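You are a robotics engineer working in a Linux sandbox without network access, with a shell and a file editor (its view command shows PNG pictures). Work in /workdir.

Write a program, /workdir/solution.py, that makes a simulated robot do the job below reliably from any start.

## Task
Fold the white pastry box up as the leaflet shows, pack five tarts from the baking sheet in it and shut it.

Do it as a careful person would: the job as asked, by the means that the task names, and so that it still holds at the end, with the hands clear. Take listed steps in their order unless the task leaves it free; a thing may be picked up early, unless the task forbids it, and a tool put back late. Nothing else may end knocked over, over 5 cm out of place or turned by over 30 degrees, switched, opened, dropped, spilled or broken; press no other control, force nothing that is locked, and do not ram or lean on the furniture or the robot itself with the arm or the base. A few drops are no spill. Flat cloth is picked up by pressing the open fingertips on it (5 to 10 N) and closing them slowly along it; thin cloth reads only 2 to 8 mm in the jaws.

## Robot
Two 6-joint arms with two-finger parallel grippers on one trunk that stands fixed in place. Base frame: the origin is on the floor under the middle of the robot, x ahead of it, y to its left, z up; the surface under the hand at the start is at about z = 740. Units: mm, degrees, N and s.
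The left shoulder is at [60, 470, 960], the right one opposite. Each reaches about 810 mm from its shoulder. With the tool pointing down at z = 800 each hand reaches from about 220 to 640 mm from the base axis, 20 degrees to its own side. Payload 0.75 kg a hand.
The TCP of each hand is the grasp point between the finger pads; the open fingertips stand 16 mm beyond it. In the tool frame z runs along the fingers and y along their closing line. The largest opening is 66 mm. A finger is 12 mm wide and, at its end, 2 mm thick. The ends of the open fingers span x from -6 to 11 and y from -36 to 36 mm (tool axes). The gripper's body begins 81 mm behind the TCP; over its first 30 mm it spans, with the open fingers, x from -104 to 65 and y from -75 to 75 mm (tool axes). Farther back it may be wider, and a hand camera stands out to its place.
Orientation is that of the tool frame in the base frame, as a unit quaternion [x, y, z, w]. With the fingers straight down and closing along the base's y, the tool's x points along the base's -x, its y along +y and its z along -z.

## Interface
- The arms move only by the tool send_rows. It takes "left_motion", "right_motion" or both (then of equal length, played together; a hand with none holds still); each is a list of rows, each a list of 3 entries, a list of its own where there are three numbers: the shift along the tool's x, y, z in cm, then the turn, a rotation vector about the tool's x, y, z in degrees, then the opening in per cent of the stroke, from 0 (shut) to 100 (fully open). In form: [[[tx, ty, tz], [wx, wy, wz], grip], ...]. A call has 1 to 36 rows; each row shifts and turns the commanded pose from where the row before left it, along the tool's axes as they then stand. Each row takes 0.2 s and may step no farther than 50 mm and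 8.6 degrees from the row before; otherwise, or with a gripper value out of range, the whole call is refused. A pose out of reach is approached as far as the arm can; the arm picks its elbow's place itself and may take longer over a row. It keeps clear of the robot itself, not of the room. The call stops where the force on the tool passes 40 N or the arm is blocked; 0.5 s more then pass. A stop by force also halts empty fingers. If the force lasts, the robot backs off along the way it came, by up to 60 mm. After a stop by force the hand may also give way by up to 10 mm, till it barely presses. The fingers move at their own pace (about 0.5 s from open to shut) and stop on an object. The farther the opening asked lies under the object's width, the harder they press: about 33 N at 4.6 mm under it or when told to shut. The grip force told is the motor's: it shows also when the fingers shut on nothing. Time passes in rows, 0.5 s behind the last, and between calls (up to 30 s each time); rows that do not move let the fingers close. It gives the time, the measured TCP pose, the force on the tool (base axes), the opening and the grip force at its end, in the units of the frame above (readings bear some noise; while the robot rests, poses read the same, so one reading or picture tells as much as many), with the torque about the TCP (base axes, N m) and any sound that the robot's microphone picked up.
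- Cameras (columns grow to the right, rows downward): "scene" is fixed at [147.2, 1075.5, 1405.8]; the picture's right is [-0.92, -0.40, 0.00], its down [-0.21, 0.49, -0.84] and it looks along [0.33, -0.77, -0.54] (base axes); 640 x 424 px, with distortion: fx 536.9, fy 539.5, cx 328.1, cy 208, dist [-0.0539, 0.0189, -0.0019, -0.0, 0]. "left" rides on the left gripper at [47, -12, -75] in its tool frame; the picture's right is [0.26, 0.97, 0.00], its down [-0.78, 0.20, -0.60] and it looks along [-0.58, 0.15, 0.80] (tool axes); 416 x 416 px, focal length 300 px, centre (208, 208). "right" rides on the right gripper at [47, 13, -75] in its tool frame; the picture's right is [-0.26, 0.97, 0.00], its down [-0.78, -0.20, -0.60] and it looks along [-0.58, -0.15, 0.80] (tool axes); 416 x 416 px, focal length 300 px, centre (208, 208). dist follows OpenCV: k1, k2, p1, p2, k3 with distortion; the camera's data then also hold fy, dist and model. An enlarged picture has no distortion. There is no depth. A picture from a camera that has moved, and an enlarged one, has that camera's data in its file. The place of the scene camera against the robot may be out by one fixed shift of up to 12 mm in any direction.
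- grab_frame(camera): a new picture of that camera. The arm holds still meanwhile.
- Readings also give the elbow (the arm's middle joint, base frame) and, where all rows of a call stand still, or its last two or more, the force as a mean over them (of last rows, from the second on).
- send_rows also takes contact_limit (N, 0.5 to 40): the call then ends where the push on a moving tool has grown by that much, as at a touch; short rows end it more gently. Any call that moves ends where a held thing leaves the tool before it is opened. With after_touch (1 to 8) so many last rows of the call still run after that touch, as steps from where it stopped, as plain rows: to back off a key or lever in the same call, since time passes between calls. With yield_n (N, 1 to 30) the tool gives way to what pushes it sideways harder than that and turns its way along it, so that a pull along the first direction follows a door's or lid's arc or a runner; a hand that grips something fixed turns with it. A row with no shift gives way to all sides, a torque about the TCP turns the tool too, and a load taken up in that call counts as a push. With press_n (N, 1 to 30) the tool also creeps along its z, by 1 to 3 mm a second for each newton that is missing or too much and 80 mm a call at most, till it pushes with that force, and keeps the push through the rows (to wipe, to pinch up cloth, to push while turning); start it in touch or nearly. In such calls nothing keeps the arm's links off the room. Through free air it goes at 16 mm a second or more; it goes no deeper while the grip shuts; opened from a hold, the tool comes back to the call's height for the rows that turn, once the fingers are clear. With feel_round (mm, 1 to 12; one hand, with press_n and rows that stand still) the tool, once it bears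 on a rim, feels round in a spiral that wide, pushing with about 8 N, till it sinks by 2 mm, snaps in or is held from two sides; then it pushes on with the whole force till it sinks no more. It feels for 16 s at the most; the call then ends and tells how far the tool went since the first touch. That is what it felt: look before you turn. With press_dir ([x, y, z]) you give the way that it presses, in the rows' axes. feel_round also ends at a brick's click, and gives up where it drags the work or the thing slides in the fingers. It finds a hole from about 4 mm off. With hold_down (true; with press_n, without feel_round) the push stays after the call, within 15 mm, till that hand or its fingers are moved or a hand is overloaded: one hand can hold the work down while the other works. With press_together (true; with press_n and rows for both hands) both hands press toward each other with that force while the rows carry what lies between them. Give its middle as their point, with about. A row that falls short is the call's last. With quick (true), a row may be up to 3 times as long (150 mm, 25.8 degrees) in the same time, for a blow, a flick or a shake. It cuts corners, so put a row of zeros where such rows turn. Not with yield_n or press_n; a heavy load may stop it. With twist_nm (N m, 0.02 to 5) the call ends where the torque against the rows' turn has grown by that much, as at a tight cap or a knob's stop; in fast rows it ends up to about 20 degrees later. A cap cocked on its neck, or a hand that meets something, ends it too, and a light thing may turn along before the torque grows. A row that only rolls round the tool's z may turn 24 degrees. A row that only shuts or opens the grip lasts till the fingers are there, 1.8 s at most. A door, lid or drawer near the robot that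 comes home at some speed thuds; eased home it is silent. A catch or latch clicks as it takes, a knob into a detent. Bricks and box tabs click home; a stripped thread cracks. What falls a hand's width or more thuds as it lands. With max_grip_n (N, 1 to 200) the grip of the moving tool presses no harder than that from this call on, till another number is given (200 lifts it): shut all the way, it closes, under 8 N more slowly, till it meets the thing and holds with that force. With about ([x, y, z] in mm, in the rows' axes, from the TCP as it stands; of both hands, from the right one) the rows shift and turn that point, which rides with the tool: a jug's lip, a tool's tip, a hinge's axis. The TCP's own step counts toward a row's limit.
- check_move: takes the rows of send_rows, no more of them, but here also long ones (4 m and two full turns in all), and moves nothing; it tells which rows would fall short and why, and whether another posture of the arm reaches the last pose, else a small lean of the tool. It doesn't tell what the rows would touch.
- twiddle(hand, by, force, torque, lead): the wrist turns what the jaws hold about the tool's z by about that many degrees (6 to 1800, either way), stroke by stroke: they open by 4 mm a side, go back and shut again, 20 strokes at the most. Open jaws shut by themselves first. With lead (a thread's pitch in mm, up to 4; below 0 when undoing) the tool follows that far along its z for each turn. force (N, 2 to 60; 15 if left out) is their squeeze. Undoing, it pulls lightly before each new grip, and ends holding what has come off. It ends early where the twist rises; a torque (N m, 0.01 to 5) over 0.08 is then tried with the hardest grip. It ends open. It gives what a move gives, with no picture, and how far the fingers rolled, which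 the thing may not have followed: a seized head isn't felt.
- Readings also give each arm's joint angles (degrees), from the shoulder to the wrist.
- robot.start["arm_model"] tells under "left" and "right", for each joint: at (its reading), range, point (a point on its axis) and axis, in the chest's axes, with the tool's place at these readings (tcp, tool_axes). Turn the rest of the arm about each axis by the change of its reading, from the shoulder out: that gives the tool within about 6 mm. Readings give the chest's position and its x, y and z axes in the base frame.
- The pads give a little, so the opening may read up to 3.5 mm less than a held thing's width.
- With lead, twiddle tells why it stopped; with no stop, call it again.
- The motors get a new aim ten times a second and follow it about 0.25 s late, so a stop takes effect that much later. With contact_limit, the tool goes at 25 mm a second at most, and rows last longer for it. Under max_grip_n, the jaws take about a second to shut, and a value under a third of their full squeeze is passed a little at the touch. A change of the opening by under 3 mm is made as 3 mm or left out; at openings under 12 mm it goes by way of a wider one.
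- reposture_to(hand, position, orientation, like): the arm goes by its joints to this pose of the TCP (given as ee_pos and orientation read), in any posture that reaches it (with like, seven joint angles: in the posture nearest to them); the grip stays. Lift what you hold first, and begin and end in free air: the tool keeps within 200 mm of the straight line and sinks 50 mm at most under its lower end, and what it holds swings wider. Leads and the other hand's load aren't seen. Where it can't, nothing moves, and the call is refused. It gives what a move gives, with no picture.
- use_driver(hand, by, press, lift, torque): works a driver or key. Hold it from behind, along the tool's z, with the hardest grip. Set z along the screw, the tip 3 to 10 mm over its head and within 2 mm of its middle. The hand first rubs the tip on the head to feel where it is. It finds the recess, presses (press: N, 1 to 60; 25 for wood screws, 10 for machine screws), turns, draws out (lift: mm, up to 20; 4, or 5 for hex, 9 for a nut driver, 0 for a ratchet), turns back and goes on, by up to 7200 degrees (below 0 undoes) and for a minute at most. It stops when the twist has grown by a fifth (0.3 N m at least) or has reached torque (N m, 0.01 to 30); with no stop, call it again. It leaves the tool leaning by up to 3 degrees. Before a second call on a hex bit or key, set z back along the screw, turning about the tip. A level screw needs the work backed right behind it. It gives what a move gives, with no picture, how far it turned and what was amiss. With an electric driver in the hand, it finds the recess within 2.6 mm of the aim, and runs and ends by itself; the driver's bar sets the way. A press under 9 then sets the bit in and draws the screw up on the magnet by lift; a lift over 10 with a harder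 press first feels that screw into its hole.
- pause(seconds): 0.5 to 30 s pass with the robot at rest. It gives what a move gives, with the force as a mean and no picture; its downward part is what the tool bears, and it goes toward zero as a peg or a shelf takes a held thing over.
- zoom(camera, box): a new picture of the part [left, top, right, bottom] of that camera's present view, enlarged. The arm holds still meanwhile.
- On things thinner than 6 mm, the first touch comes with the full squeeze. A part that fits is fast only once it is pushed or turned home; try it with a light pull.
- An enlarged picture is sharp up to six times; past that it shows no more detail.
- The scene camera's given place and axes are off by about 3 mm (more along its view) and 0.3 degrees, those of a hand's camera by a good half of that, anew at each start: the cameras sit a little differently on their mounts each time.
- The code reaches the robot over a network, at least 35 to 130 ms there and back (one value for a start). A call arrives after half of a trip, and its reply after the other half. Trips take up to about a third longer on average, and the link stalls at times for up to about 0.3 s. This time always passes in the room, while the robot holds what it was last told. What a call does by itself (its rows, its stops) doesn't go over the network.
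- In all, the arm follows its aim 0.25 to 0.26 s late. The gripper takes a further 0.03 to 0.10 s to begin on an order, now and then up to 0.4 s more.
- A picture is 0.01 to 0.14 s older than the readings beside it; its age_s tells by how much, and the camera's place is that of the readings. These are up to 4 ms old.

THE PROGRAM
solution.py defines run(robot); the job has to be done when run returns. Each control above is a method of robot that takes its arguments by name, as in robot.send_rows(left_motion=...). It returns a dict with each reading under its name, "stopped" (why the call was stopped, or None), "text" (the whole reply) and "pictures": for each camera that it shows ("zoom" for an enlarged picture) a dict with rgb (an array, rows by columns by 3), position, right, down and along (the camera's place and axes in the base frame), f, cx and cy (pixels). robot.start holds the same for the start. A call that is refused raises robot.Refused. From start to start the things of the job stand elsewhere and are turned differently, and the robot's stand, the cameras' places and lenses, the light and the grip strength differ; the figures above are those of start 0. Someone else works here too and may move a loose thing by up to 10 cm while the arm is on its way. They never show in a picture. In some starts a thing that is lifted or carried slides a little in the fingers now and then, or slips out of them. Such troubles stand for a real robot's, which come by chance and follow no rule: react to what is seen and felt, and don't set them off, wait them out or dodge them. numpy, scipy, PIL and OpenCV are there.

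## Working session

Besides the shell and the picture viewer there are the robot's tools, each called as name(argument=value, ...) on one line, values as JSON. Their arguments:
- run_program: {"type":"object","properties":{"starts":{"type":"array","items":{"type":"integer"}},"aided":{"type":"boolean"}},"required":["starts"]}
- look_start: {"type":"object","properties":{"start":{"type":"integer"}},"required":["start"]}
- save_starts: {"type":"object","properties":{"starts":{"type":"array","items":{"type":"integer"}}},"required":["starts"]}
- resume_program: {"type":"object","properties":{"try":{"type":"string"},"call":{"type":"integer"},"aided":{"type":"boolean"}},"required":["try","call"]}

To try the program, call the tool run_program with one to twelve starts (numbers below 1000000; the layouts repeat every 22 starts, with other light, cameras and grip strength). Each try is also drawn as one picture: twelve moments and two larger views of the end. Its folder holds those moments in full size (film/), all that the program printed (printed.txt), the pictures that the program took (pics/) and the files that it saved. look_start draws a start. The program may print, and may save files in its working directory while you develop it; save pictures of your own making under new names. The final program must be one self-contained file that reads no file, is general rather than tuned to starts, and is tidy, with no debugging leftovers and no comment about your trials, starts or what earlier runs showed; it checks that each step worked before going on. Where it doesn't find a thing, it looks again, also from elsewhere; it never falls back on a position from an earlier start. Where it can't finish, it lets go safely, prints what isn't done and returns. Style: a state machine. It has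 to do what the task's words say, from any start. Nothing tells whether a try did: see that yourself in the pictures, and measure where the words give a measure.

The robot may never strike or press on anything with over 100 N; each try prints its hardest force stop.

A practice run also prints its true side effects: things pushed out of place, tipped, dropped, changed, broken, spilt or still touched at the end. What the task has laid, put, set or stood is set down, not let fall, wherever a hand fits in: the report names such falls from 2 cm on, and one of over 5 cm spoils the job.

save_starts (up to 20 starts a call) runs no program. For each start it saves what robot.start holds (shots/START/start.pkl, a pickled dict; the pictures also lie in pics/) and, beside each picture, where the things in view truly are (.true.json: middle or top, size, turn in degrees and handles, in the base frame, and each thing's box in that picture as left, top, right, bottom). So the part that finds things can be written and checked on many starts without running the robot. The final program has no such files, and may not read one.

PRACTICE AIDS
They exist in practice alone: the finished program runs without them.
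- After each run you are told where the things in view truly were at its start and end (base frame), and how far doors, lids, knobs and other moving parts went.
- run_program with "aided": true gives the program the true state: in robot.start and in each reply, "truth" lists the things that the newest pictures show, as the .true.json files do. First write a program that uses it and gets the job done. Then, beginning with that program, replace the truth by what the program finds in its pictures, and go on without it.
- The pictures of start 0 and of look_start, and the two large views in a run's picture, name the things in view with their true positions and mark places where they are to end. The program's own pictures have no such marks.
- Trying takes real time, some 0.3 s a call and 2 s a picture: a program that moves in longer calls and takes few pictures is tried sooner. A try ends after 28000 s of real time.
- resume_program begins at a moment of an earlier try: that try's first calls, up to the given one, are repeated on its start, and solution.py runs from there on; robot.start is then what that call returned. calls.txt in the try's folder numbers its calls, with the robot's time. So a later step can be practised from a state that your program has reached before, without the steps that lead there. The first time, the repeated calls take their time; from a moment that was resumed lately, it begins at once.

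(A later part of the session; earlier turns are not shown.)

```bash
cd /workdir; cat runs/029*/log.txt | grep -E '^(side|wing)' | cut -c1-400
```

```text
sideR [land 0.1 65.9 g0 A-17,1.2 B51,0.3 F-6,28] [0.1 60.6 g5 A-17,1.0 B46,0.1 F4,30] [3.2 60.6 g4 A-17,1.0 B46,1.1 F3,29] [77,50:6.6 35.1 g0 A-21,-0.1 B3,28.8 F6,15] rest [6.6] seen [7]
sideR [land 6.6 65.9 g0 A-17,0.9 B51,-0.5 F-1,27] [6.6 60.2 g3 A-17,0.8 B46,-0.7 F0,26] [8.7 60.2 g2 A-17,0.8 B46,0.9 F5,28] a move was stopped: stopped in row 15 (left hand): the held thing left rest [19.3] seen [19]
sideR [land 19.3 65.9 g0 A-20,0.7 B48,-1.2 F-0,30] [19.3 59.7 g14 A-20,1.0 B42,-0.6 F3,29] [21.3 58.5 g2 A-19,0.9 B42,0.7 F3,29] [77,50:68.6 39.3 g9 A-20,0.9 B7,33.0 F6,16] rest [35.3] seen [35]
sideL [land 0.2 65.9 g0 A-20,1.3 B49,-0.9 F-1,25] [0.2 61.9 g4 A-19,1.3 B45,-0.9 F2,27] a move was stopped: stopped in row 4 (left hand): the force on the too rest [-0.0] seen [2]
sideL [land 0.1 65.9 g1 A-19,0.8 B49,-1.3 F-2,25] [0.1 60.4 g3 A-19,0.8 B44,-1.2 F-1,26] a move was stopped: stopped in row 4 (left hand): the force on the too rest [0.0] seen [1]
sideL [land 0.1 65.9 g0 A-19,1.1 B49,-0.8 F-2,19] [0.1 60.4 g13 A-19,1.1 B44,-0.8 F-1,21] [3.1 55.9 g13 A-14,0.9 B44,0.7 F3,23] [77,50:1.7 38.0 g0 A-16,-0.3 B10,31.3 F10,18] rest [1.8] seen [3]
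wingL [land 0.3 65.9 g0 A-26,1.2 B42,-0.6 F-2,24] [0.3 58.7 g6 A-26,1.5 B36,-0.1 F-1,22] [3.9 56.4 g4 A-23,1.3 B36,1.3 F0,24] [89,43:5.5 29.6 g0 A-20,-0.1 B1,23.7 F11,21] rest [5.5] seen [4]
wingL [land 5.5 65.9 g0 A-26,1.4 B42,-0.4 F-1,22] [5.5 59.3 g5 A-26,1.3 B35,-0.4 F-0,23] [7.7 57.4 g4 A-25,1.2 B35,0.9 F2,23] [89,43:52.4 33.6 g16 A-16,0.6 B8,27.5 F13,25] rest [25.9] seen [28]
wingL [86,45:58.7 45.0 g1 A-21,0.7 B21,23.0 F7,22] a move was stopped: stopped in row 9 (left hand): the force on the too rest [28.7] seen [30]
sideR [land 0.1 66.0 g0 A-18,1.6 B50,0.2 F1,28] [0.0 61.6 g5 A-18,1.7 B46,0.2 F3,26] [2.6 60.8 g3 A-18,1.6 B46,1.1 F3,28] [77,50:5.2 37.4 g0 A-22,0.1 B4,30.6 F6,18] rest [5.2] seen [11]
sideR [land 7.5 66.0 g0 A-20,1.5 B49,-0.3 F-4,30] [7.5 54.1 g2 A-19,1.5 B37,-0.2 F-1,32] [7.5 51.2 g2 A-16,1.7 B37,1.3 F2,32] [77,50:57.9 41.0 g12 A-20,1.5 B8,35.0 F8,20] rest [29.2] seen [29]
sideR [81,48:65.3 49.4 g2 A-21,0.9 B24,27.2 F8,15] a move was stopped: stopped in row 10 (left hand): the force on the to rest [34.0] seen [34]
sideL [land 0.2 66.0 g0 A-20,0.2 B48,-1.6 F-1,25] [0.0 62.6 g6 A-20,0.2 B45,-1.6 F1,25] [3.5 60.2 g4 A-18,-0.1 B45,-0.3 F3,26] [77,50:2.8 35.8 g0 A-22,-0.7 B2,28.5 F7,14] rest [2.9] seen [9]
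sideL [land 0.5 66.0 g1 A-18,0.0 B51,-1.8 F-4,25] [0.5 50.8 g2 A-18,-0.2 B36,-1.6 F-3,28] [0.5 50.5 g1 A-17,-0.0 B36,-0.2 F-3,25] [77,50:0.1 35.0 g0 A-19,-0.8 B5,28.0 F7,15] rest [3.3] seen [4]
sideL [land 3.3 66.0 g0 A-19,-0.1 B50,-1.7 F-1,25] [3.3 60.2 g5 A-18,0.2 B44,-1.3 F-0,23] [5.2 59.4 g4 A-18,0.1 B44,0.1 F1,27] [77,50:4.1 34.8 g0 A-20,-0.4 B4,28.2 F7,17] rest [4.2] seen [4]
wingL [land 0.7 66.0 g1 A-27,-0.8 B42,-1.1 F-1,26] [0.7 59.8 g11 A-26,-0.5 B36,-0.8 F-0,24] [4.3 59.8 g3 A-26,-0.6 B36,0.1 F-0,25] [89,43:2.1 29.5 g0 A-24,-1.1 B-2,22.1 F9,19] rest [2.1] seen [8]
wingL [land 2.3 66.0 g1 A-25,-0.9 B43,-1.6 F-2,26] [2.3 48.5 g1 A-25,-0.6 B26,-1.1 F-2,24] [2.3 48.4 g0 A-25,-0.7 B26,-0.5 F-0,25] [89,43:1.5 27.7 g0 A-23,-1.1 B-2,20.7 F8,20] rest [1.6] seen [1]
wingL the left hand does not reach [599. 330. 771.]
```

```bash
cd /workdir; ls; ls src dev; wc -l src/* dev/*.py
```

```text
__pycache__
dev
pics
runs
shots
solution.py
src
start0
dev:
a1.py
a2.py
a3.py
a4.py
a5.py
a6.py
a7.py
b.sh
cal1.pkl
calib.py
dry.py
e1.py
e10.py
e11.py
e12.py
e13.py
e2.py
e3.py
e4.py
e5.py
e6.py
e7.py
e8.py
e9.py
fold.py
geo.py
h.py
k0.py
lay.pkl
lay.py
lay2.py
leaf.png
m0.png
m1.png
mont.py
sheet.py
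stitch.py
top.png
top.py
top_raw.png
v.png
v0.py

src:
a_geometry.py
b_vision.py
c_rig.py
d_moves.py
  231 src/a_geometry.py
  261 src/b_vision.py
  159 src/c_rig.py
   77 src/d_moves.py
   18 dev/a1.py
   16 dev/a2.py
   31 dev/a3.py
   14 dev/a4.py
   13 dev/a5.py
   11 dev/a6.py
   27 dev/a7.py
   17 dev/calib.py
   12 dev/dry.py
   24 dev/e1.py
    8 dev/e10.py
   22 dev/e11.py
   29 dev/e12.py
    6 dev/e13.py
   22 dev/e2.py
   35 dev/e3.py
   23 dev/e4.py
   19 dev/e5.py
   11 dev/e6.py
   25 dev/e7.py
   16 dev/e8.py
   26 dev/e9.py
   45 dev/fold.py
   16 dev/geo.py
   68 dev/h.py
   71 dev/k0.py
   11 dev/lay.py
   20 dev/lay2.py
   20 dev/mont.py
   11 dev/sheet.py
   15 dev/stitch.py
   20 dev/top.py
  126 dev/v0.py
 1576 total
```

```bash
cd /workdir; cat src/a_geometry.py src/c_rig.py
```

```text
"""Fold the pastry box, pack five tarts in it and shut it.

Lengths are in mm and crease angles in degrees. The box frame lies in the middle of the floor panel:
u points to the lid, v to the left, w up.
"""
import cv2
import numpy as np
from scipy.spatial.transform import Rotation

TABLE = 740.0
HANDS = ('left', 'right')


# ---------------------------------------------------------------- geometry

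def rot(vector):
    return Rotation.from_rotvec(vector).as_matrix()


def rotvec(matrix):
    return Rotation.from_matrix(matrix).as_rotvec()


def rx(degrees):
    return rot([np.radians(degrees), 0, 0])


def ry(degrees):
    return rot([0, np.radians(degrees), 0])


def rz(degrees):
    return rot([0, 0, np.radians(degrees)])


def pose(place=(0, 0, 0), turn=np.eye(3)):
    T = np.eye(4)
    T[:3, :3], T[:3, 3] = turn, place
    return T


def inv(T):
    return pose(-T[:3, :3].T @ T[:3, 3], T[:3, :3].T)


def apply(T, points):
    return np.asarray(points, float) @ T[:3, :3].T + T[:3, 3]


def from_twist(x):
    return pose(x[:3], rot(x[3:6]))


def to_twist(T):
    return np.r_[T[:3, 3], rotvec(T[:3, :3])]


def from_axes(place, x, y, z):
    return pose(place, Rotation.from_matrix(np.array([x, y, z], float).T).as_matrix())


def tool(yaw=0, lean=0, toward=0):
    """Fingers down and turned by yaw, then leaning so that they point toward the given bearing."""
    return rz(toward) @ ry(-lean) @ rz(yaw - toward) @ np.diag([-1.0, 1, -1])


def between(A, B, mm, degrees, least=1):
    """Even steps from pose A (left out) to pose B."""
    shift, turn = B[:3, 3] - A[:3, 3], rotvec(A[:3, :3].T @ B[:3, :3])
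    n = int(np.ceil(max(1, least, np.linalg.norm(shift) / mm, np.degrees(np.linalg.norm(turn)) / degrees)))
    return [pose(A[:3, 3] + shift * k / n, A[:3, :3] @ rot(turn * k / n)) for k in range(1, n + 1)]


class Kinematics:
    """One arm's joints, as its motors read them."""
    JOINTS = [0, 1, 3, 4, 5, 6]

    def __init__(self, model, chest):
        self.home = np.radians(model['at'])[self.JOINTS]
        self.limits = np.radians(model['range'])[self.JOINTS]
        self.points = np.array(model['point'])[self.JOINTS] + chest
        axes = np.array(model['axis'])[self.JOINTS]
        self.axes = axes / np.linalg.norm(axes, axis=1)[:, None]
        self.tcp = from_axes(np.array(model['tcp']) + chest, *model['tool_axes'])

    def chain(self, q):
        """The tool's pose, with each joint's place and axis."""
        T, points, axes = np.eye(4), [], []
        for point, axis, R in zip(self.points, self.axes, rot(self.axes * (q - self.home)[:, None])):
            points.append(apply(T, point))
            axes.append(T[:3, :3] @ axis)
            T = T @ pose(point - R @ point, R)
        return T @ self.tcp, np.array(points), np.array(axes)

    def forward(self, q):
        return self.chain(q)[0]

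    def jacobian(self, q):
        T, points, axes = self.chain(q)
        return T, np.vstack([np.cross(axes, T[:3, 3] - points).T, axes.T])

    def inverse(self, goal, q):
        """The joint angles nearest to q that reach the goal, and by how much they miss it."""
        weight = np.array([1, 1, 1, 200, 200, 200.0])
        for _ in range(30):
            T, J = self.jacobian(q)
            miss = np.r_[goal[:3, 3] - T[:3, 3], rotvec(goal[:3, :3] @ T[:3, :3].T)] * weight
            if np.linalg.norm(miss) < 0.03:
                break
            J = J * weight[:, None]
            step = np.linalg.solve(J.T @ J + 25 * np.eye(6), J.T @ miss)
            q = np.clip(q + step * min(1, 0.4 / np.abs(step).max()), *self.limits.T)
        return q, np.linalg.norm(miss)


# ---------------------------------------------------------------- the blank

def mirrored(outline):
    return [(u, -v) for u, v in outline[::-1]]


def whole(half):
    return half + mirrored(half)


HALF_CARD = 1.5
SIDE = [(71, 99), (71, 144), (-71, 144), (-71, 99)]
FRONT_EAR = [(-71, 102.3), (-71, 142.4), (-109.5, 142.4), (-129.3, 132.4), (-129.3, 102.3)]
BACK_EAR = [(71, 142.4), (71, 102.3), (123.5, 102.3), (123.5, 132.4), (103.5, 142.4)]
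WING = [(250.2, 94.5), (236.4, 131.2), (166.7, 131.2), (152, 124), (140.5, 116.5), (132.4, 109), (127.5, 101),
        (125.7, 94.5)]
INNER = [(-126, 96.5), (-168.8, 93.7), (-168.8, 71.5), (-171.8, 70), (-171.8, 38.7), (-168.8, 37)]
SLOT = [(-69.5, 36.3), (-69.5, 72.8), (-65, 72.8), (-65, 36.3)]
# name: the panel it hangs on, a point of its crease, the crease's axis, its outline in the flat blank
PANELS = {
    'floor': (None, (0, 0), (1, 0), whole([(74, 99), (-74, 99)])),
    'sideL': ('floor', (0, 99), (1, 0), SIDE),
    'sideR': ('floor', (0, -99), (-1, 0), mirrored(SIDE)),
    'earFL': ('sideL', (-71, 0), (0, 1), FRONT_EAR),
    'earFR': ('sideR', (-71, 0), (0, 1), mirrored(FRONT_EAR)),
    'earBL': ('sideL', (71, 0), (0, -1), BACK_EAR),
    'earBR': ('sideR', (71, 0), (0, -1), mirrored(BACK_EAR)),
    'front': ('floor', (-74, 0), (0, 1), whole([(-74, 100.5), (-119, 100.5)])),
    'top': ('front', (-119, 0), (0, 1), whole([(-119, 96.5), (-126, 96.5)])),
    'inner': ('top', (-126, 0), (0, 1), whole(INNER)),
    'back': ('floor', (74, 0), (0, -1), whole([(119.5, 99.2), (74, 99.2)])),
    'lid': ('back', (119.5, 0), (0, -1), whole([(257, 94.5), (119.5, 94.5)])),
    'flap': ('lid', (257, 0), (0, -1), whole([(294.2, 77.6), (257, 89)])),
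    'wingL': ('lid', (0, 94.5), (1, 0), WING),
    'wingR': ('lid', (0, -94.5), (-1, 0), mirrored(WING)),
}
INDEX = {name: i for i, name in enumerate(PANELS)}
PARENT = [INDEX.get(panel[0], -1) for panel in PANELS.values()]
PIVOTS = np.array([panel[1] + (0,) for panel in PANELS.values()], float)
AXES = np.array([panel[2] + (0,) for panel in PANELS.values()], float)
MASK_ORIGIN = (180, 150)


def blank_tables():
    """Which creases carry each panel, each panel's mask, and samples of all outlines.

    A sample holds its panel, its place, its tangent, its outward normal and the panel across a crease (or -1).
    """
    carried = np.zeros((len(PANELS), len(PANELS)), bool)
    masks = np.zeros((len(PANELS), 300, 480), np.uint8)
    for i, panel in enumerate(PANELS.values()):
        cv2.fillPoly(masks[i], [np.int32((np.array(panel[3]) + MASK_ORIGIN) * 16)], 1, shift=4)
        if i:
            carried[i] = carried[PARENT[i]]
            carried[i, i] = True
    samples = []
    for i, panel in enumerate(PANELS.values()):
        joined = [j for j in range(len(PANELS)) if PARENT[j] == i or PARENT[i] == j]
        for loop in [panel[3]] + ([] if i else [SLOT, mirrored(SLOT)]):
            for a, b in zip(np.array(loop, float), np.roll(loop, -1, 0)):
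                length = np.linalg.norm(b - a)
                tangent, count = (b - a) / length, int(length / 4)
                outward = np.array([tangent[1], -tangent[0]])
                for k in range(count):
                    place = a + (b - a) * (k + 0.5) / count
                    col, row = np.round(place + 1.2 * outward + MASK_ORIGIN).astype(int)
                    across = [j for j in joined if masks[j, row, col]] + [-1]
                    samples.append([i, *place, *tangent, *outward, across[0]])
    return carried, masks, np.array(samples)


CARRIED, MASKS, SAMPLES = blank_tables()


def panel_frames(angles):
    """Each panel's move from the flat blank to its folded place, in the box frame."""
    turns = rot(AXES * np.radians(angles)[:, None])
    frames = [np.eye(4)]
    for i in range(1, len(PANELS)):
        frames.append(frames[PARENT[i]] @ pose(PIVOTS[i] - turns[i] @ PIVOTS[i], turns[i]))
    return np.array(frames)


def hidden(frames, eye, points, owners):
    """Which points some panel other than their own hides from the eye."""
    result = np.zeros(len(points), bool)
    for i, frame in enumerate(frames):
        local, e = apply(inv(frame), points), apply(inv(frame), eye)
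        for w in (-1.2, 1.2):
            t = (w - local[:, 2]) / (e[2] - local[:, 2] + 1e-9)
            hit = local[:, :2] + t[:, None] * (e[:2] - local[:, :2]) + MASK_ORIGIN
            near = (t > 0.006) & (t < 1) & (owners != i) & (hit > 0).all(1) & (hit < (479, 299)).all(1)
            col, row = np.round(hit[near]).astype(int).T
            result[near] |= MASKS[i, row, col] > 0
    return result


def visible_edges(angles, eye):
    """Outline samples that the eye sees: panel, place, tangent, outward normal, and whether the edge is cut."""
    frames = panel_frames(angles)
    panel, across = SAMPLES[:, 0].astype(int), SAMPLES[:, 7].astype(int)
    height = np.einsum('ki,ki->k', frames[:, :3, 2], eye - frames[:, :3, 3])
    face = np.sign(height)
    crease, bend = across >= 0, angles[np.maximum(panel, across)]
    shared = crease & (face[panel] == face[across])
    inset = shared * face[panel] * HALF_CARD * np.tan(np.radians(np.clip(bend, -90, 90)) / 2)
    flat = np.c_[SAMPLES[:, 1:3] - SAMPLES[:, 5:7] * inset[:, None], face[panel] * HALF_CARD]
    R = frames[panel, :3, :3]
    points = np.einsum('nij,nj->ni', R, flat) + frames[panel, :3, 3]
    keep = ~crease | ((np.abs(bend) > 35) & (~shared | (panel > across)))
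    keep &= np.abs(height[panel]) > 0.1 * np.linalg.norm(eye - points, axis=1)
    keep[keep] = ~hidden(frames, eye, points[keep], panel[keep])
    tangent = np.einsum('nij,nj->ni', R[:, :, :2], SAMPLES[:, 3:5])
    outward = np.einsum('nij,nj->ni', R[:, :, :2], SAMPLES[:, 5:7])
    return panel[keep], points[keep], tangent[keep], outward[keep], ~crease[keep]


# ---------------------------------------------------------------- moving and looking

FULL_GAP = 66.0
TIP_X, TIP_Z, TIP_THICKNESS = 2.0, 16.0, 2.5
FIRM = 12.0


class Trouble(Exception):
    """A step cannot go on as planned."""


class Arm:
    """What one arm was last told, and where its motors stand.

    The joints are soft: each lags by a sag and by a drag against its last motion, and both grow with the lever
    that the hand's weight has on it.
    """
    SAG, SAG_PER_MM = np.radians([-0.05, 0.65, -0.23, 0.05, 0, -0.1]), np.radians([0, 39, 5, 50, 41, 0]) / 1e4
    DRAG, DRAG_PER_MM = np.radians([0.13, -0.16, 0.06, 0.17, 0.17, 0.13]), np.radians([0, 22, 13, 0, 0, 0]) / 1e4
    STIFFNESS = 1000 * np.array([45, 265, 227, 15, 37, 15.0])

    def __init__(self, kinematics):
        self.kinematics, self.q = kinematics, kinematics.home.copy()
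        self.opening = self.gap = FULL_GAP
        self.restart(kinematics.tcp)

    def restart(self, aim):
        self.aim, self.goal, self.led = aim, self.q, self.q
        self.slack, self.trim, self.wrench = np.zeros(6), np.zeros(6), np.zeros(6)

    def row_to(self, q, wrench, opening):
        """The row that brings the joints to q while the tool exerts this force and moment."""
        T, J = self.kinematics.jacobian(q)
        lever = J.T @ np.r_[0, 0, 1, np.cross(-100 * T[:3, 2], (0, 0, 1))]
        self.trim = self.trim * np.exp(-np.abs(q - self.goal).max() / 1.5)
        led = q + J.T @ wrench / self.STIFFNESS + self.trim
        if max(wrench[2], self.wrench[2]) > -FIRM:
            self.slack = np.clip(self.slack + (led - self.led) / np.radians(0.12), -1, 1)
        drag = np.maximum(self.DRAG + self.DRAG_PER_MM * np.abs(lever), 0)
        aim = self.kinematics.forward(led + self.SAG + self.SAG_PER_MM * lever + self.slack * drag)
        step = to_twist(inv(self.aim) @ aim)
        step /= max(1, np.linalg.norm(step[:3]) / 49, np.degrees(np.linalg.norm(step[3:])) / 8.5)
        self.goal, self.led, self.aim, self.wrench, self.opening = q, led, self.aim @ from_twist(step), wrench, opening
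        return [(step[:3] / 10).tolist(), np.degrees(step[3:]).tolist(), float(100 * opening / FULL_GAP)]


class Stop:
    """A point of a hand's way: the tool's pose, its opening, and the push that it exerts at a point of the tool."""

    def __init__(self, place, opening=None, push=(0, 0, 0), at=(TIP_X, 0, TIP_Z), moment=(0, 0, 0)):
        self.place, self.opening = place, opening
        self.wrench = np.r_[push, np.cross(place[:3, :3] @ at, push) + moment]


class Rig:
    """The robot, moved in true poses: the belief's calibration turns them into the motors' terms."""

    def __init__(self, robot):
        self.robot, self.belief = robot, Belief(robot.start)
        self.arms = {hand: Arm(self.belief.arms[hand]) for hand in HANDS}
        self.reply = robot.start

    def told(self, hand):
        return pose(self.reply[hand + '_ee_pos'], Rotation.from_quat(self.reply[hand + '_orientation']).as_matrix())

    def read(self, reply):
        self.reply = reply
        for hand, arm in self.arms.items():
            near = np.radians(reply[hand + '_joint angles'])[Kinematics.JOINTS]
            arm.q, arm.gap = arm.kinematics.inverse(self.told(hand), near)[0], reply[hand + '_finger_gap']

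    def at(self, hand):
        return self.belief.tool_pose(hand, self.arms[hand].q)

    def bound_for(self, hand):
        return self.belief.tool_pose(hand, self.arms[hand].goal)

    def swing(self, hand, place):
        """Go through free air by the joints. This also fixes the commanded pose, which rows only add to."""
        arm = self.arms[hand]
        q, miss = self.belief.joints_for(hand, place, arm.kinematics.home)
        aim = arm.kinematics.forward(q)
        self.read(self.robot.reposture_to(hand=hand, position=aim[:3, 3].tolist(),
                                          orientation=Rotation.from_matrix(aim[:3, :3]).as_quat().tolist(),
                                          like=np.insert(np.degrees(q), 2, 0).tolist()))
        arm.restart(aim)

    def plan(self, hand, stops, mm=35, degrees=7):
        """Joint angles, wrench and opening for each row of the way through these stops."""
        arm = self.arms[hand]
        rows, q, place, wrench, opening = [], arm.goal, self.bound_for(hand), arm.wrench, arm.opening
        for stop in stops:
            stop = stop if isinstance(stop, Stop) else Stop(stop)
            change, widen = stop.wrench - wrench, 0 if stop.opening is None else stop.opening - opening
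            steps = between(place, stop.place, mm, degrees, np.linalg.norm(change[:3]) / 3)
            for k, step in enumerate(steps, 1):
                q, miss = self.belief.joints_for(hand, step, q)
                if miss > 2:
                    raise Trouble(f'the {hand} hand does not reach {step[:3, 3].round()}')
                rows.append((q, wrench + change * k / len(steps), opening + widen * k / len(steps)))
            place, wrench, opening = stop.place, stop.wrench, opening + widen
        return rows

    def play(self, plans, **options):
        """Play the hands' plans together; a shorter one waits at its end."""
        length = max(map(len, plans.values()))
        for first in range(0, length, 36):
            motions = {hand + '_motion': [self.arms[hand].row_to(*rows[min(k, len(rows) - 1)])
                                          for k in range(first, min(first + 36, length))]
                       for hand, rows in plans.items()}
            self.read(self.robot.send_rows(**motions, **options))
            if self.reply['stopped']:
                for hand in plans:
                    self.arms[hand].restart(self.told(hand))
                raise Trouble(f"a move was stopped: {self.reply['stopped']}")

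    def move(self, hand, *stops, mm=35, degrees=7, **options):
        self.play({hand: self.plan(hand, stops, mm, degrees)}, **options)

    def settle(self, hand, mm=1.5):
        """In free air: correct the aim till the fingertips are this near to their goal."""
        arm = self.arms[hand]
        for _ in range(3):
            tip = (TIP_X, 0, TIP_Z)
            if np.linalg.norm(apply(self.at(hand), tip) - apply(self.bound_for(hand), tip)) < mm:
                return
            arm.trim = arm.trim + 0.7 * np.clip(arm.goal - arm.q, -0.03, 0.03)
            self.grip(hand, arm.opening)

    def grip(self, hand, opening, **options):
        arm = self.arms[hand]
        self.play({hand: [(arm.goal, arm.wrench, opening)]}, **options)

    def wait(self, seconds):
        self.read(self.robot.pause(seconds=seconds))

    def view(self, camera):
        view = View(camera, self.robot.grab_frame(camera=camera)['pictures'][camera])
        if camera not in HANDS:
            return view, None
        arm = self.arms[camera]
        return view, arm.kinematics.inverse(view.told @ inv(self.belief.mounts[camera]), arm.q)[0]

    def look(self, camera):
        """Take a picture and learn from it. Gives the fit, or None where the box was not made out."""
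        view, q = self.view(camera)
        fit = self.belief.measure(view, q)
        if fit is None or fit.matched.sum() < max(25, 0.3 * len(fit.matched)):
            return None
        self.belief.absorb(view, q, fit)
        return fit

    def viewpoint(self, hand, turn, target, distance):
        """The tool pose from which the hand's camera has the target over the fingertips."""
        mount = self.belief.mounts[hand]
        ray = mount[:3, :3] @ np.array([0, -0.2, 1])
        return pose(target - turn @ (mount[:3, 3] + distance * ray / np.linalg.norm(ray)), turn)
```

```bash
cd /workdir; cat src/b_vision.py src/d_moves.py
```

```text
# ---------------------------------------------------------------- pictures

def sample(image, pixels):
    pixels = pixels.astype(np.float32)
    return cv2.remap(image, pixels[..., 0], pixels[..., 1], cv2.INTER_LINEAR, borderMode=cv2.BORDER_REPLICATE)


class View:
    """A picture, with the measures that tell how well a model's edges lie on it."""

    def __init__(self, camera, picture):
        self.camera, self.rgb = camera, picture['rgb']
        self.told = from_axes(picture['position'], picture['right'], picture['down'], picture['along'])
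        self.focal = np.array([picture['f'], picture.get('fy', picture['f'])])
        self.centre = np.array([picture['cx'], picture['cy']]) - 0.5
        self.size = np.array(self.rgb.shape[1::-1])
        if 'dist' in picture:
            K = np.array([[self.focal[0], 0, self.centre[0]], [0, self.focal[1], self.centre[1]], [0, 0, 1]])
            self.rgb = cv2.undistort(self.rgb, K, np.array(picture['dist'], float))
        self.light = cv2.GaussianBlur(self.rgb[..., 0].astype(np.float32) + 12, (0, 0), 0.7)
        smooth = cv2.GaussianBlur(np.log(self.light), (0, 0), 2.0)
        slope = np.dstack([cv2.Sobel(smooth, cv2.CV_32F, 1, 0), cv2.Sobel(smooth, cv2.CV_32F, 0, 1)]) / 8
        self.slope = slope / np.maximum(np.linalg.norm(slope, axis=2, keepdims=True), 0.03)
        self.slope[[0, -1]] = self.slope[:, [0, -1]] = 0

    def pixels(self, points):
        return points[..., :2] / np.maximum(points[..., 2:], 1) * self.focal + self.centre

    def inside(self, points, margin=3):
        pixels = self.pixels(points)
        return (points[..., 2] > 25) & (pixels > margin).all(-1) & (pixels < self.size - 1 - margin).all(-1)

    def normals(self, points, tangent, outward):
        pixels = self.pixels(points)
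        along, out = self.pixels(points + tangent) - pixels, self.pixels(points + outward) - pixels
        normal = along[..., ::-1] * (1, -1) / (np.linalg.norm(along, axis=-1, keepdims=True) + 1e-9)
        return normal * np.sign((normal * out).sum(-1, keepdims=True))

    def edges(self, box, angles):
        """The model's edge samples in the picture, for the box's pose in the camera's frame."""
        panel, points, tangent, outward, cut = visible_edges(angles, inv(box)[:3, 3])
        points, tangent, outward = apply(box, points), tangent @ box[:3, :3].T, outward @ box[:3, :3].T
        keep = self.inside(points)
        return panel[keep], points[keep], tangent[keep], outward[keep], cut[keep]

    def support(self, points, tangent, outward):
        """From 0 to 1 for each sample: how plainly the picture turns darker outward there."""
        fall = -(sample(self.slope, self.pixels(points)) * self.normals(points, tangent, outward)).sum(-1)
        return np.clip(fall, 0, 1) ** 4

    def best_move(self, box, angles, moves):
        """The one of these moves (in the camera's frame) that lays the cut edges best on the picture."""
        _, points, tangent, outward, cut = self.edges(box, angles)
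        pick = np.nonzero(cut)[0][::max(1, cut.sum() // 150)]
        if not len(pick):
            return np.eye(4)
        R = moves[:, :3, :3].transpose(0, 2, 1)
        score = self.support(points[pick] @ R + moves[:, None, :3, 3], tangent[pick] @ R, outward[pick] @ R)
        return moves[score.sum(1).argmax()]

    def offsets(self, pixels, normal, cut, reach):
        """How far along each normal the picture's edge lies, and how much that counts."""
        steps = np.arange(-reach - 1, reach + 1.01, 0.5)
        line = pixels[:, None] + steps[:, None] * normal[:, None]
        profile = sum(sample(self.light, line + k * normal[:, None, ::-1] * (1, -1)) for k in (-1.5, 0, 1.5))
        fall = (profile[:, :-2] - profile[:, 2:]) / profile.max(1, keepdims=True)
        fall, steps = np.where(cut[:, None], fall, np.abs(fall)), steps[2:-2]
        before, here, after = fall[:, :-2], fall[:, 1:-1], fall[:, 2:]
        merit = ((here >= before) & (here > after)) * np.minimum(here, 0.12) * np.exp(-0.7 * (steps / reach) ** 2)
        best = np.arange(len(pixels)), merit.argmax(1)
        a, b, c = before[best], here[best], after[best]
        offset = steps[best[1]] + np.clip(0.25 * (a - c) / np.minimum(a - 2 * b + c, -1e-6), -0.5, 0.5)
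        return offset, np.clip((b - 0.015) / 0.06, 0, 1) * (merit[best] > 0) * np.where(cut, 1, 0.3)

    def fit(self, box, angles, prior_box, prior_angles, prior_information):
        """Pull the model's edges onto the picture's. Gives pose, angles, their information and the matches."""
        for reach in (9, 6, 6, 4, 3, 3, 2.5):
            panel, points, tangent, outward, cut = self.edges(box, angles)
            if len(panel) < 10:
                return None
            normal = self.normals(points, tangent, outward)
            offset, weight = self.offsets(self.pixels(points), normal, cut, reach)
            pull = normal * self.focal / points[:, 2:]
            pull = np.c_[pull, -(pull * points[:, :2]).sum(1) / points[:, 2]]
            frames = box @ panel_frames(angles)
            axes = np.einsum('kij,kj->ki', frames[:, :3, :3], AXES)
            pivots = np.einsum('kij,kj->ki', frames[:, :3, :3], PIVOTS) + frames[:, :3, 3]
            swing = np.einsum('ni,nki->nk', pull, np.cross(axes, points[:, None] - pivots)) * CARRIED[panel]
            J = np.c_[pull, np.cross(points, pull), np.radians(swing)]
            strayed = np.r_[to_twist(box @ inv(prior_box)), angles - prior_angles]
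            step = np.zeros(J.shape[1])
            for k in (2, 4, 6, 8):
                trust = J.T * weight / (1 + ((offset - J @ step) / max(0.6, reach / k)) ** 2) ** 2
                step = np.linalg.solve(trust @ J + prior_information, trust @ offset - prior_information @ strayed)
            box, angles = from_twist(step) @ box, angles + step[6:]
        matched = (np.abs(offset - J @ step) < 1.2) & (weight > 0.2)
        return Fit(box, angles, trust @ J, panel, self.pixels(points), matched)

    def from_above(self, camera, height, low, high, cell):
        """The picture laid on a level plane (rows along y, columns along x), and where it has data."""
        x, y = np.meshgrid(np.arange(low[0], high[0], cell), np.arange(low[1], high[1], cell))
        points = apply(inv(camera), np.dstack([x, y, np.full(x.shape, height)]))
        return sample(self.rgb, self.pixels(points)).astype(np.float32), self.inside(points)


class Fit:
    def __init__(self, box, angles, information, panel, pixels, matched):
        self.box, self.angles, self.information = box, angles, information
        self.panel, self.pixels, self.matched = panel, pixels, matched

    def count(self, name):
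        return int(self.matched[self.panel == INDEX[name]].sum())


def find_blank(view, camera):
    """The flat blank's x, y and heading anywhere on the table, with the share of its outline that shows."""
    low, high, cell, radius = np.array([-150, -650]), np.array([1050, 950]), 4.0, 80
    top, seen = view.from_above(camera, TABLE + 2 * HALF_CARD, low, high, cell)
    top = cv2.GaussianBlur(top, (0, 0), 0.8) + 8
    greenness = np.log(top[..., 1] ** 2 / (top[..., 0] * top[..., 2]))
    green = (seen & (greenness > 0.3)).astype(np.float32)
    pale = (seen & (greenness < 0.3) & (top[..., 0] > 1.3 * np.median(top[..., 0][green > 0]))).astype(np.float32)
    shape = MASKS.max(0)
    best = (-np.inf,)
    for heading in range(-180, 180, 3):
        A = rz(heading)[:2, :2] / cell
        body = cv2.warpAffine(shape, np.c_[A, radius - A @ MASK_ORIGIN], (2 * radius + 1,) * 2)
        near = np.ones((7, 7), np.uint8)
        inner, outer = np.float32(body - cv2.erode(body, near)), np.float32(cv2.dilate(body, near) - body)
        score = cv2.filter2D(pale - green, -1, inner - outer + 0.15 * body, borderType=cv2.BORDER_CONSTANT)
        score /= (inner + outer + 0.15 * body).sum()
        row, col = np.unravel_index(score.argmax(), score.shape)
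        best = max(best, (float(score[row, col]), low[0] + col * cell, low[1] + row * cell, heading))
    return best[1:], best[0]


# ---------------------------------------------------------------- what is known

class Belief:
    """A Kalman filter over the errors of arms and cameras, the box's pose and its creases' angles."""
    OFFSETS = {'left': slice(0, 6), 'right': slice(15, 21)}
    BASE = {'left': slice(6, 9), 'right': slice(21, 24)}
    MOUNT = {'left': slice(9, 15), 'right': slice(24, 30), 'scene': slice(30, 36)}
    BOX, ANGLES = slice(36, 42), slice(42, 42 + len(PANELS))
    VIEW_NOISE = np.r_[[0.3] * 3, np.radians([0.07] * 3), [0.3] * len(PANELS)]

    def __init__(self, start):
        chest = np.array(start['chest position'])
        self.arms = {hand: Kinematics(start['arm_model'][hand], chest) for hand in HANDS}
        self.mounts = {hand: inv(self.arms[hand].tcp) @ View(hand, start['pictures'][hand]).told for hand in HANDS}
        arm = np.r_[np.radians([1, 1, 1, 2, 3, 3]), [4] * 3, [1.7] * 3, np.radians([0.2] * 3)]
        spread = np.r_[arm, arm, [8] * 3, np.radians([0.35] * 3), 1, 1, 0.05, 0.01, 0.01, 1, [0.01] * len(PANELS)]
        self.x, self.P = np.zeros(len(spread)), np.diag(spread ** 2)
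        self.x[self.BOX][2] = TABLE + HALF_CARD

    def tool_pose(self, hand, q, x=None):
        x = self.x if x is None else x
        return pose(x[self.BASE[hand]]) @ self.arms[hand].forward(q + x[self.OFFSETS[hand]])

    def joints_for(self, hand, goal, near):
        offsets = self.x[self.OFFSETS[hand]]
        q, miss = self.arms[hand].inverse(pose(-self.x[self.BASE[hand]]) @ goal, near + offsets)
        return q - offsets, miss

    def camera_pose(self, view, q, x=None):
        x = self.x if x is None else x
        mounted = view.told if q is None else self.tool_pose(view.camera, q, x) @ self.mounts[view.camera]
        return mounted @ from_twist(x[self.MOUNT[view.camera]])

    def box_pose(self, x=None):
        b = (self.x if x is None else x)[self.BOX]
        return pose(b[:3], rz(b[5]) @ ry(b[4]) @ rx(b[3]))

    @property
    def angles(self):
        return self.x[self.ANGLES]

    def angle(self, name):
        return self.angles[INDEX[name]]

    def _reset(self, i, value, spread):
        self.x[i], self.P[i], self.P[:, i] = value, 0, 0
        self.P[i, i] = spread ** 2

    def expect_box(self, x, y, heading, mm, degrees):
        for k, value, spread in ((0, x, mm), (1, y, mm), (5, heading, degrees)):
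            self._reset(self.BOX.start + k, value, spread)

    def doubt_box(self, mm, degrees):
        for k, spread in ((0, mm), (1, mm), (5, degrees)):
            self.P[self.BOX.start + k, self.BOX.start + k] += spread ** 2

    def expect_angle(self, name, value, spread):
        self._reset(self.ANGLES.start + INDEX[name], value, spread)

    def _seen_box(self, view, q, x):
        return inv(self.camera_pose(view, q, x)) @ self.box_pose(x)

    def _sensitivity(self, view, q, x):
        back = inv(self._seen_box(view, q, x))
        H = np.zeros((6 + len(PANELS), len(x)))
        H[6:, self.ANGLES] = np.eye(len(PANELS))
        for i, nudge in enumerate(np.eye(len(x))[:self.ANGLES.start] * 1e-5):
            H[:6, i] = to_twist(self._seen_box(view, q, x + nudge) @ back) / 1e-5
        return H

    def _search_turn(self, view, box, span):
        steps = np.arange(-span, span + 0.01, 0.7)
        turns = rot(np.radians([(a, b, c) for a in steps for b in steps for c in steps[::3]]))
        wrist = np.array([0, 0, -60.0])
        moves = np.array([pose(wrist - R @ wrist, R) for R in turns])
        return view.best_move(box, self.angles, moves) @ box

    def _search_place(self, view, box, mm, degrees):
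        cell = max(1.5, mm / 14)
        shifts, turns = np.arange(-mm, mm + 0.01, cell), np.arange(-degrees, degrees + 0.01, cell / 2)
        moves = np.array([pose(turn=rz(turn)) for turn in turns])[:, None].repeat(len(shifts) ** 2, 1)
        moves[:, :, :2, 3] = np.dstack(np.meshgrid(shifts, shifts)).reshape(-1, 2)
        return view.best_move(box, self.angles, box @ moves.reshape(-1, 4, 4) @ inv(box)) @ box

    def _search_angle(self, view, box, angles, i, span):
        best = (0, angles[i])
        for value in self.angles[i] + np.arange(-span, span + 0.01, 2.0):
            trial = angles.copy()
            trial[i] = value
            panel, points, tangent, outward, cut = view.edges(box, trial)
            own = cut & CARRIED[panel, i]
            if own.sum() > 3:
                support = view.support(points[None, own], tangent[None, own], outward[None, own])
                best = max(best, ((support - 0.15).sum() - ((value - self.angles[i]) / span) ** 2, value))
        angles[i] = best[1]

    def measure(self, view, q):
        """Fit the box to a picture, searching first along whatever is in doubt."""
        prior = self._seen_box(view, q, self.x)
        H = self._sensitivity(view, q, self.x)
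        S = H @ self.P @ H.T + np.diag(self.VIEW_NOISE ** 2)
        spread = np.sqrt(np.diag(self.P))
        box, angles = prior, self.angles.copy()
        tilt = np.degrees(np.sqrt(np.diag(H[3:6, :36] @ self.P[:36, :36] @ H[3:6, :36].T))).max()
        if tilt > 1.2:
            box = self._search_turn(view, box, 8.4)
        elif spread[self.BOX][:2].max() > 3.5:
            box = self._search_place(view, box, 2 * spread[self.BOX][:2].max(), 2 * spread[self.BOX][5])
        for i in np.nonzero(spread[self.ANGLES] > 4)[0]:
            self._search_angle(view, box, angles, i, 2 * spread[self.ANGLES][i])
        return view.fit(box, angles, prior, self.angles.copy(), np.linalg.inv(S))

    def absorb(self, view, q, fit):
        """Take a fit into the filter."""
        x = self.x
        for _ in range(2):
            H = self._sensitivity(view, q, x)
            S = H @ self.P @ H.T + np.diag(self.VIEW_NOISE ** 2)
            gain = self.P @ H.T @ np.linalg.inv(S)
            surprise = np.r_[to_twist(fit.box @ inv(self._seen_box(view, q, x))), fit.angles - x[self.ANGLES]]
            x = self.x + gain @ (surprise + H @ (x - self.x))
        P = self.P - gain @ (S - np.linalg.inv(np.linalg.inv(S) + fit.information)) @ gain.T
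        self.x, self.P = x, (P + P.T) / 2



# ---------------------------------------------------------------- ways for the hand

def unit(degrees):
    return np.array([np.cos(np.radians(degrees)), np.sin(np.radians(degrees))])


def bearing(vector):
    return np.degrees(np.arctan2(vector[1], vector[0]))


class Pivot:
    """One finger, the thumb, holds the blank down while the hand turns about it and the other finger works.

    The frame's z is up and its origin lies in the card's middle plane. The flip tells which finger is the thumb.
    """

    def __init__(self, frame, flip, cant=0.0):
        self.frame, self.flip, self.cant = frame, flip, cant

    def stop(self, spot, toward, roll, gap, press=0.0, up=0.0, pull=0.0, moment=0.0, opening=None):
        """The thumb on a spot; the other finger a gap away along a bearing, rolled up by so many degrees."""
        turn = rz(toward - 90) @ rx(roll) @ tool(90 - 90 * self.flip) @ ry(self.cant)
        thumb = np.array([TIP_X, -self.flip * (gap / 2 + TIP_THICKNESS), TIP_Z])
        place = self.frame @ pose(np.r_[spot, HALF_CARD + up] - turn @ thumb, turn)
        axes = self.frame[:3, :3] @ rz(toward - 90)
        return Stop(place, gap if opening is None else opening, axes @ (0, -pull, -press), thumb, moment * axes[:, 0])


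class Crease(Pivot):
    """A crease that lies on the table, along the frame's x, with its panel toward +y."""
    PRESS, MOST_ROLL, SLIDING_ROLL, SLIDING_ANGLE = 14, 54, 36, 52

    def __init__(self, box, name, along, length, flip, shift=0.0):
        i = INDEX[name]
        outward = np.cross((0, 0, 1), AXES[i])
        origin = PIVOTS[i] + along * np.abs(AXES[i]) + shift * outward
        super().__init__(box @ from_axes(origin, AXES[i], outward, (0, 0, 1)), flip)
        self.length = length

    def edge(self, angle):
        return self.length * unit(angle) + HALF_CARD * unit(angle - 90)

    def spot(self, angle, most):
        return np.array([0, -min(most, FULL_GAP + TIP_THICKNESS - 4 - self.edge(angle)[0])])

    def way(self, start, end, inset):
        """Angle, roll and gap as the finger takes the panel up. Its edge slides on the pad only where it can."""
        thumb = np.array([-inset, HALF_CARD])
        depth, sliding, way = max(self.edge(start)[1] - HALF_CARD, 0.5), False, []
        for angle in np.linspace(start, end, int((end - start) / 6) + 2):
            reach = self.edge(angle) - thumb
            if not sliding:
                roll = bearing(reach) - np.degrees(np.arcsin(min(1, depth / np.linalg.norm(reach))))
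                if roll > self.MOST_ROLL:
                    break
                sliding = roll > self.SLIDING_ROLL and angle - roll > self.SLIDING_ANGLE
            if angle - roll < 90:
                span = reach @ unit(roll)
            else:
                span = (HALF_CARD - thumb @ unit(angle - 90)) / (unit(roll) @ unit(angle - 90))
            way.append((angle, roll, span - TIP_THICKNESS))
        return way


class Ear(Pivot):
    """An ear on a standing side. The thumb stands on the floor and backs the side while the finger sweeps the ear."""
    THUMB = (-30, 20)
    SWEEP = ((-47, 66), (-20, 61), (0, 50), (20, 35), (40, 17), (55, 3))

    def __init__(self, box, name, flip):
        self.signs = np.array([1 if name[3] == 'B' else -1, -1 if name[4] == 'L' else 1])
        super().__init__(box @ pose((71 * self.signs[0], -99 * self.signs[1], 0)), flip, -6.5)

    def at(self, toward, gap, **more):
        return self.stop(self.signs * self.THUMB, bearing(self.signs * unit(toward)), 5, gap, **more)
```

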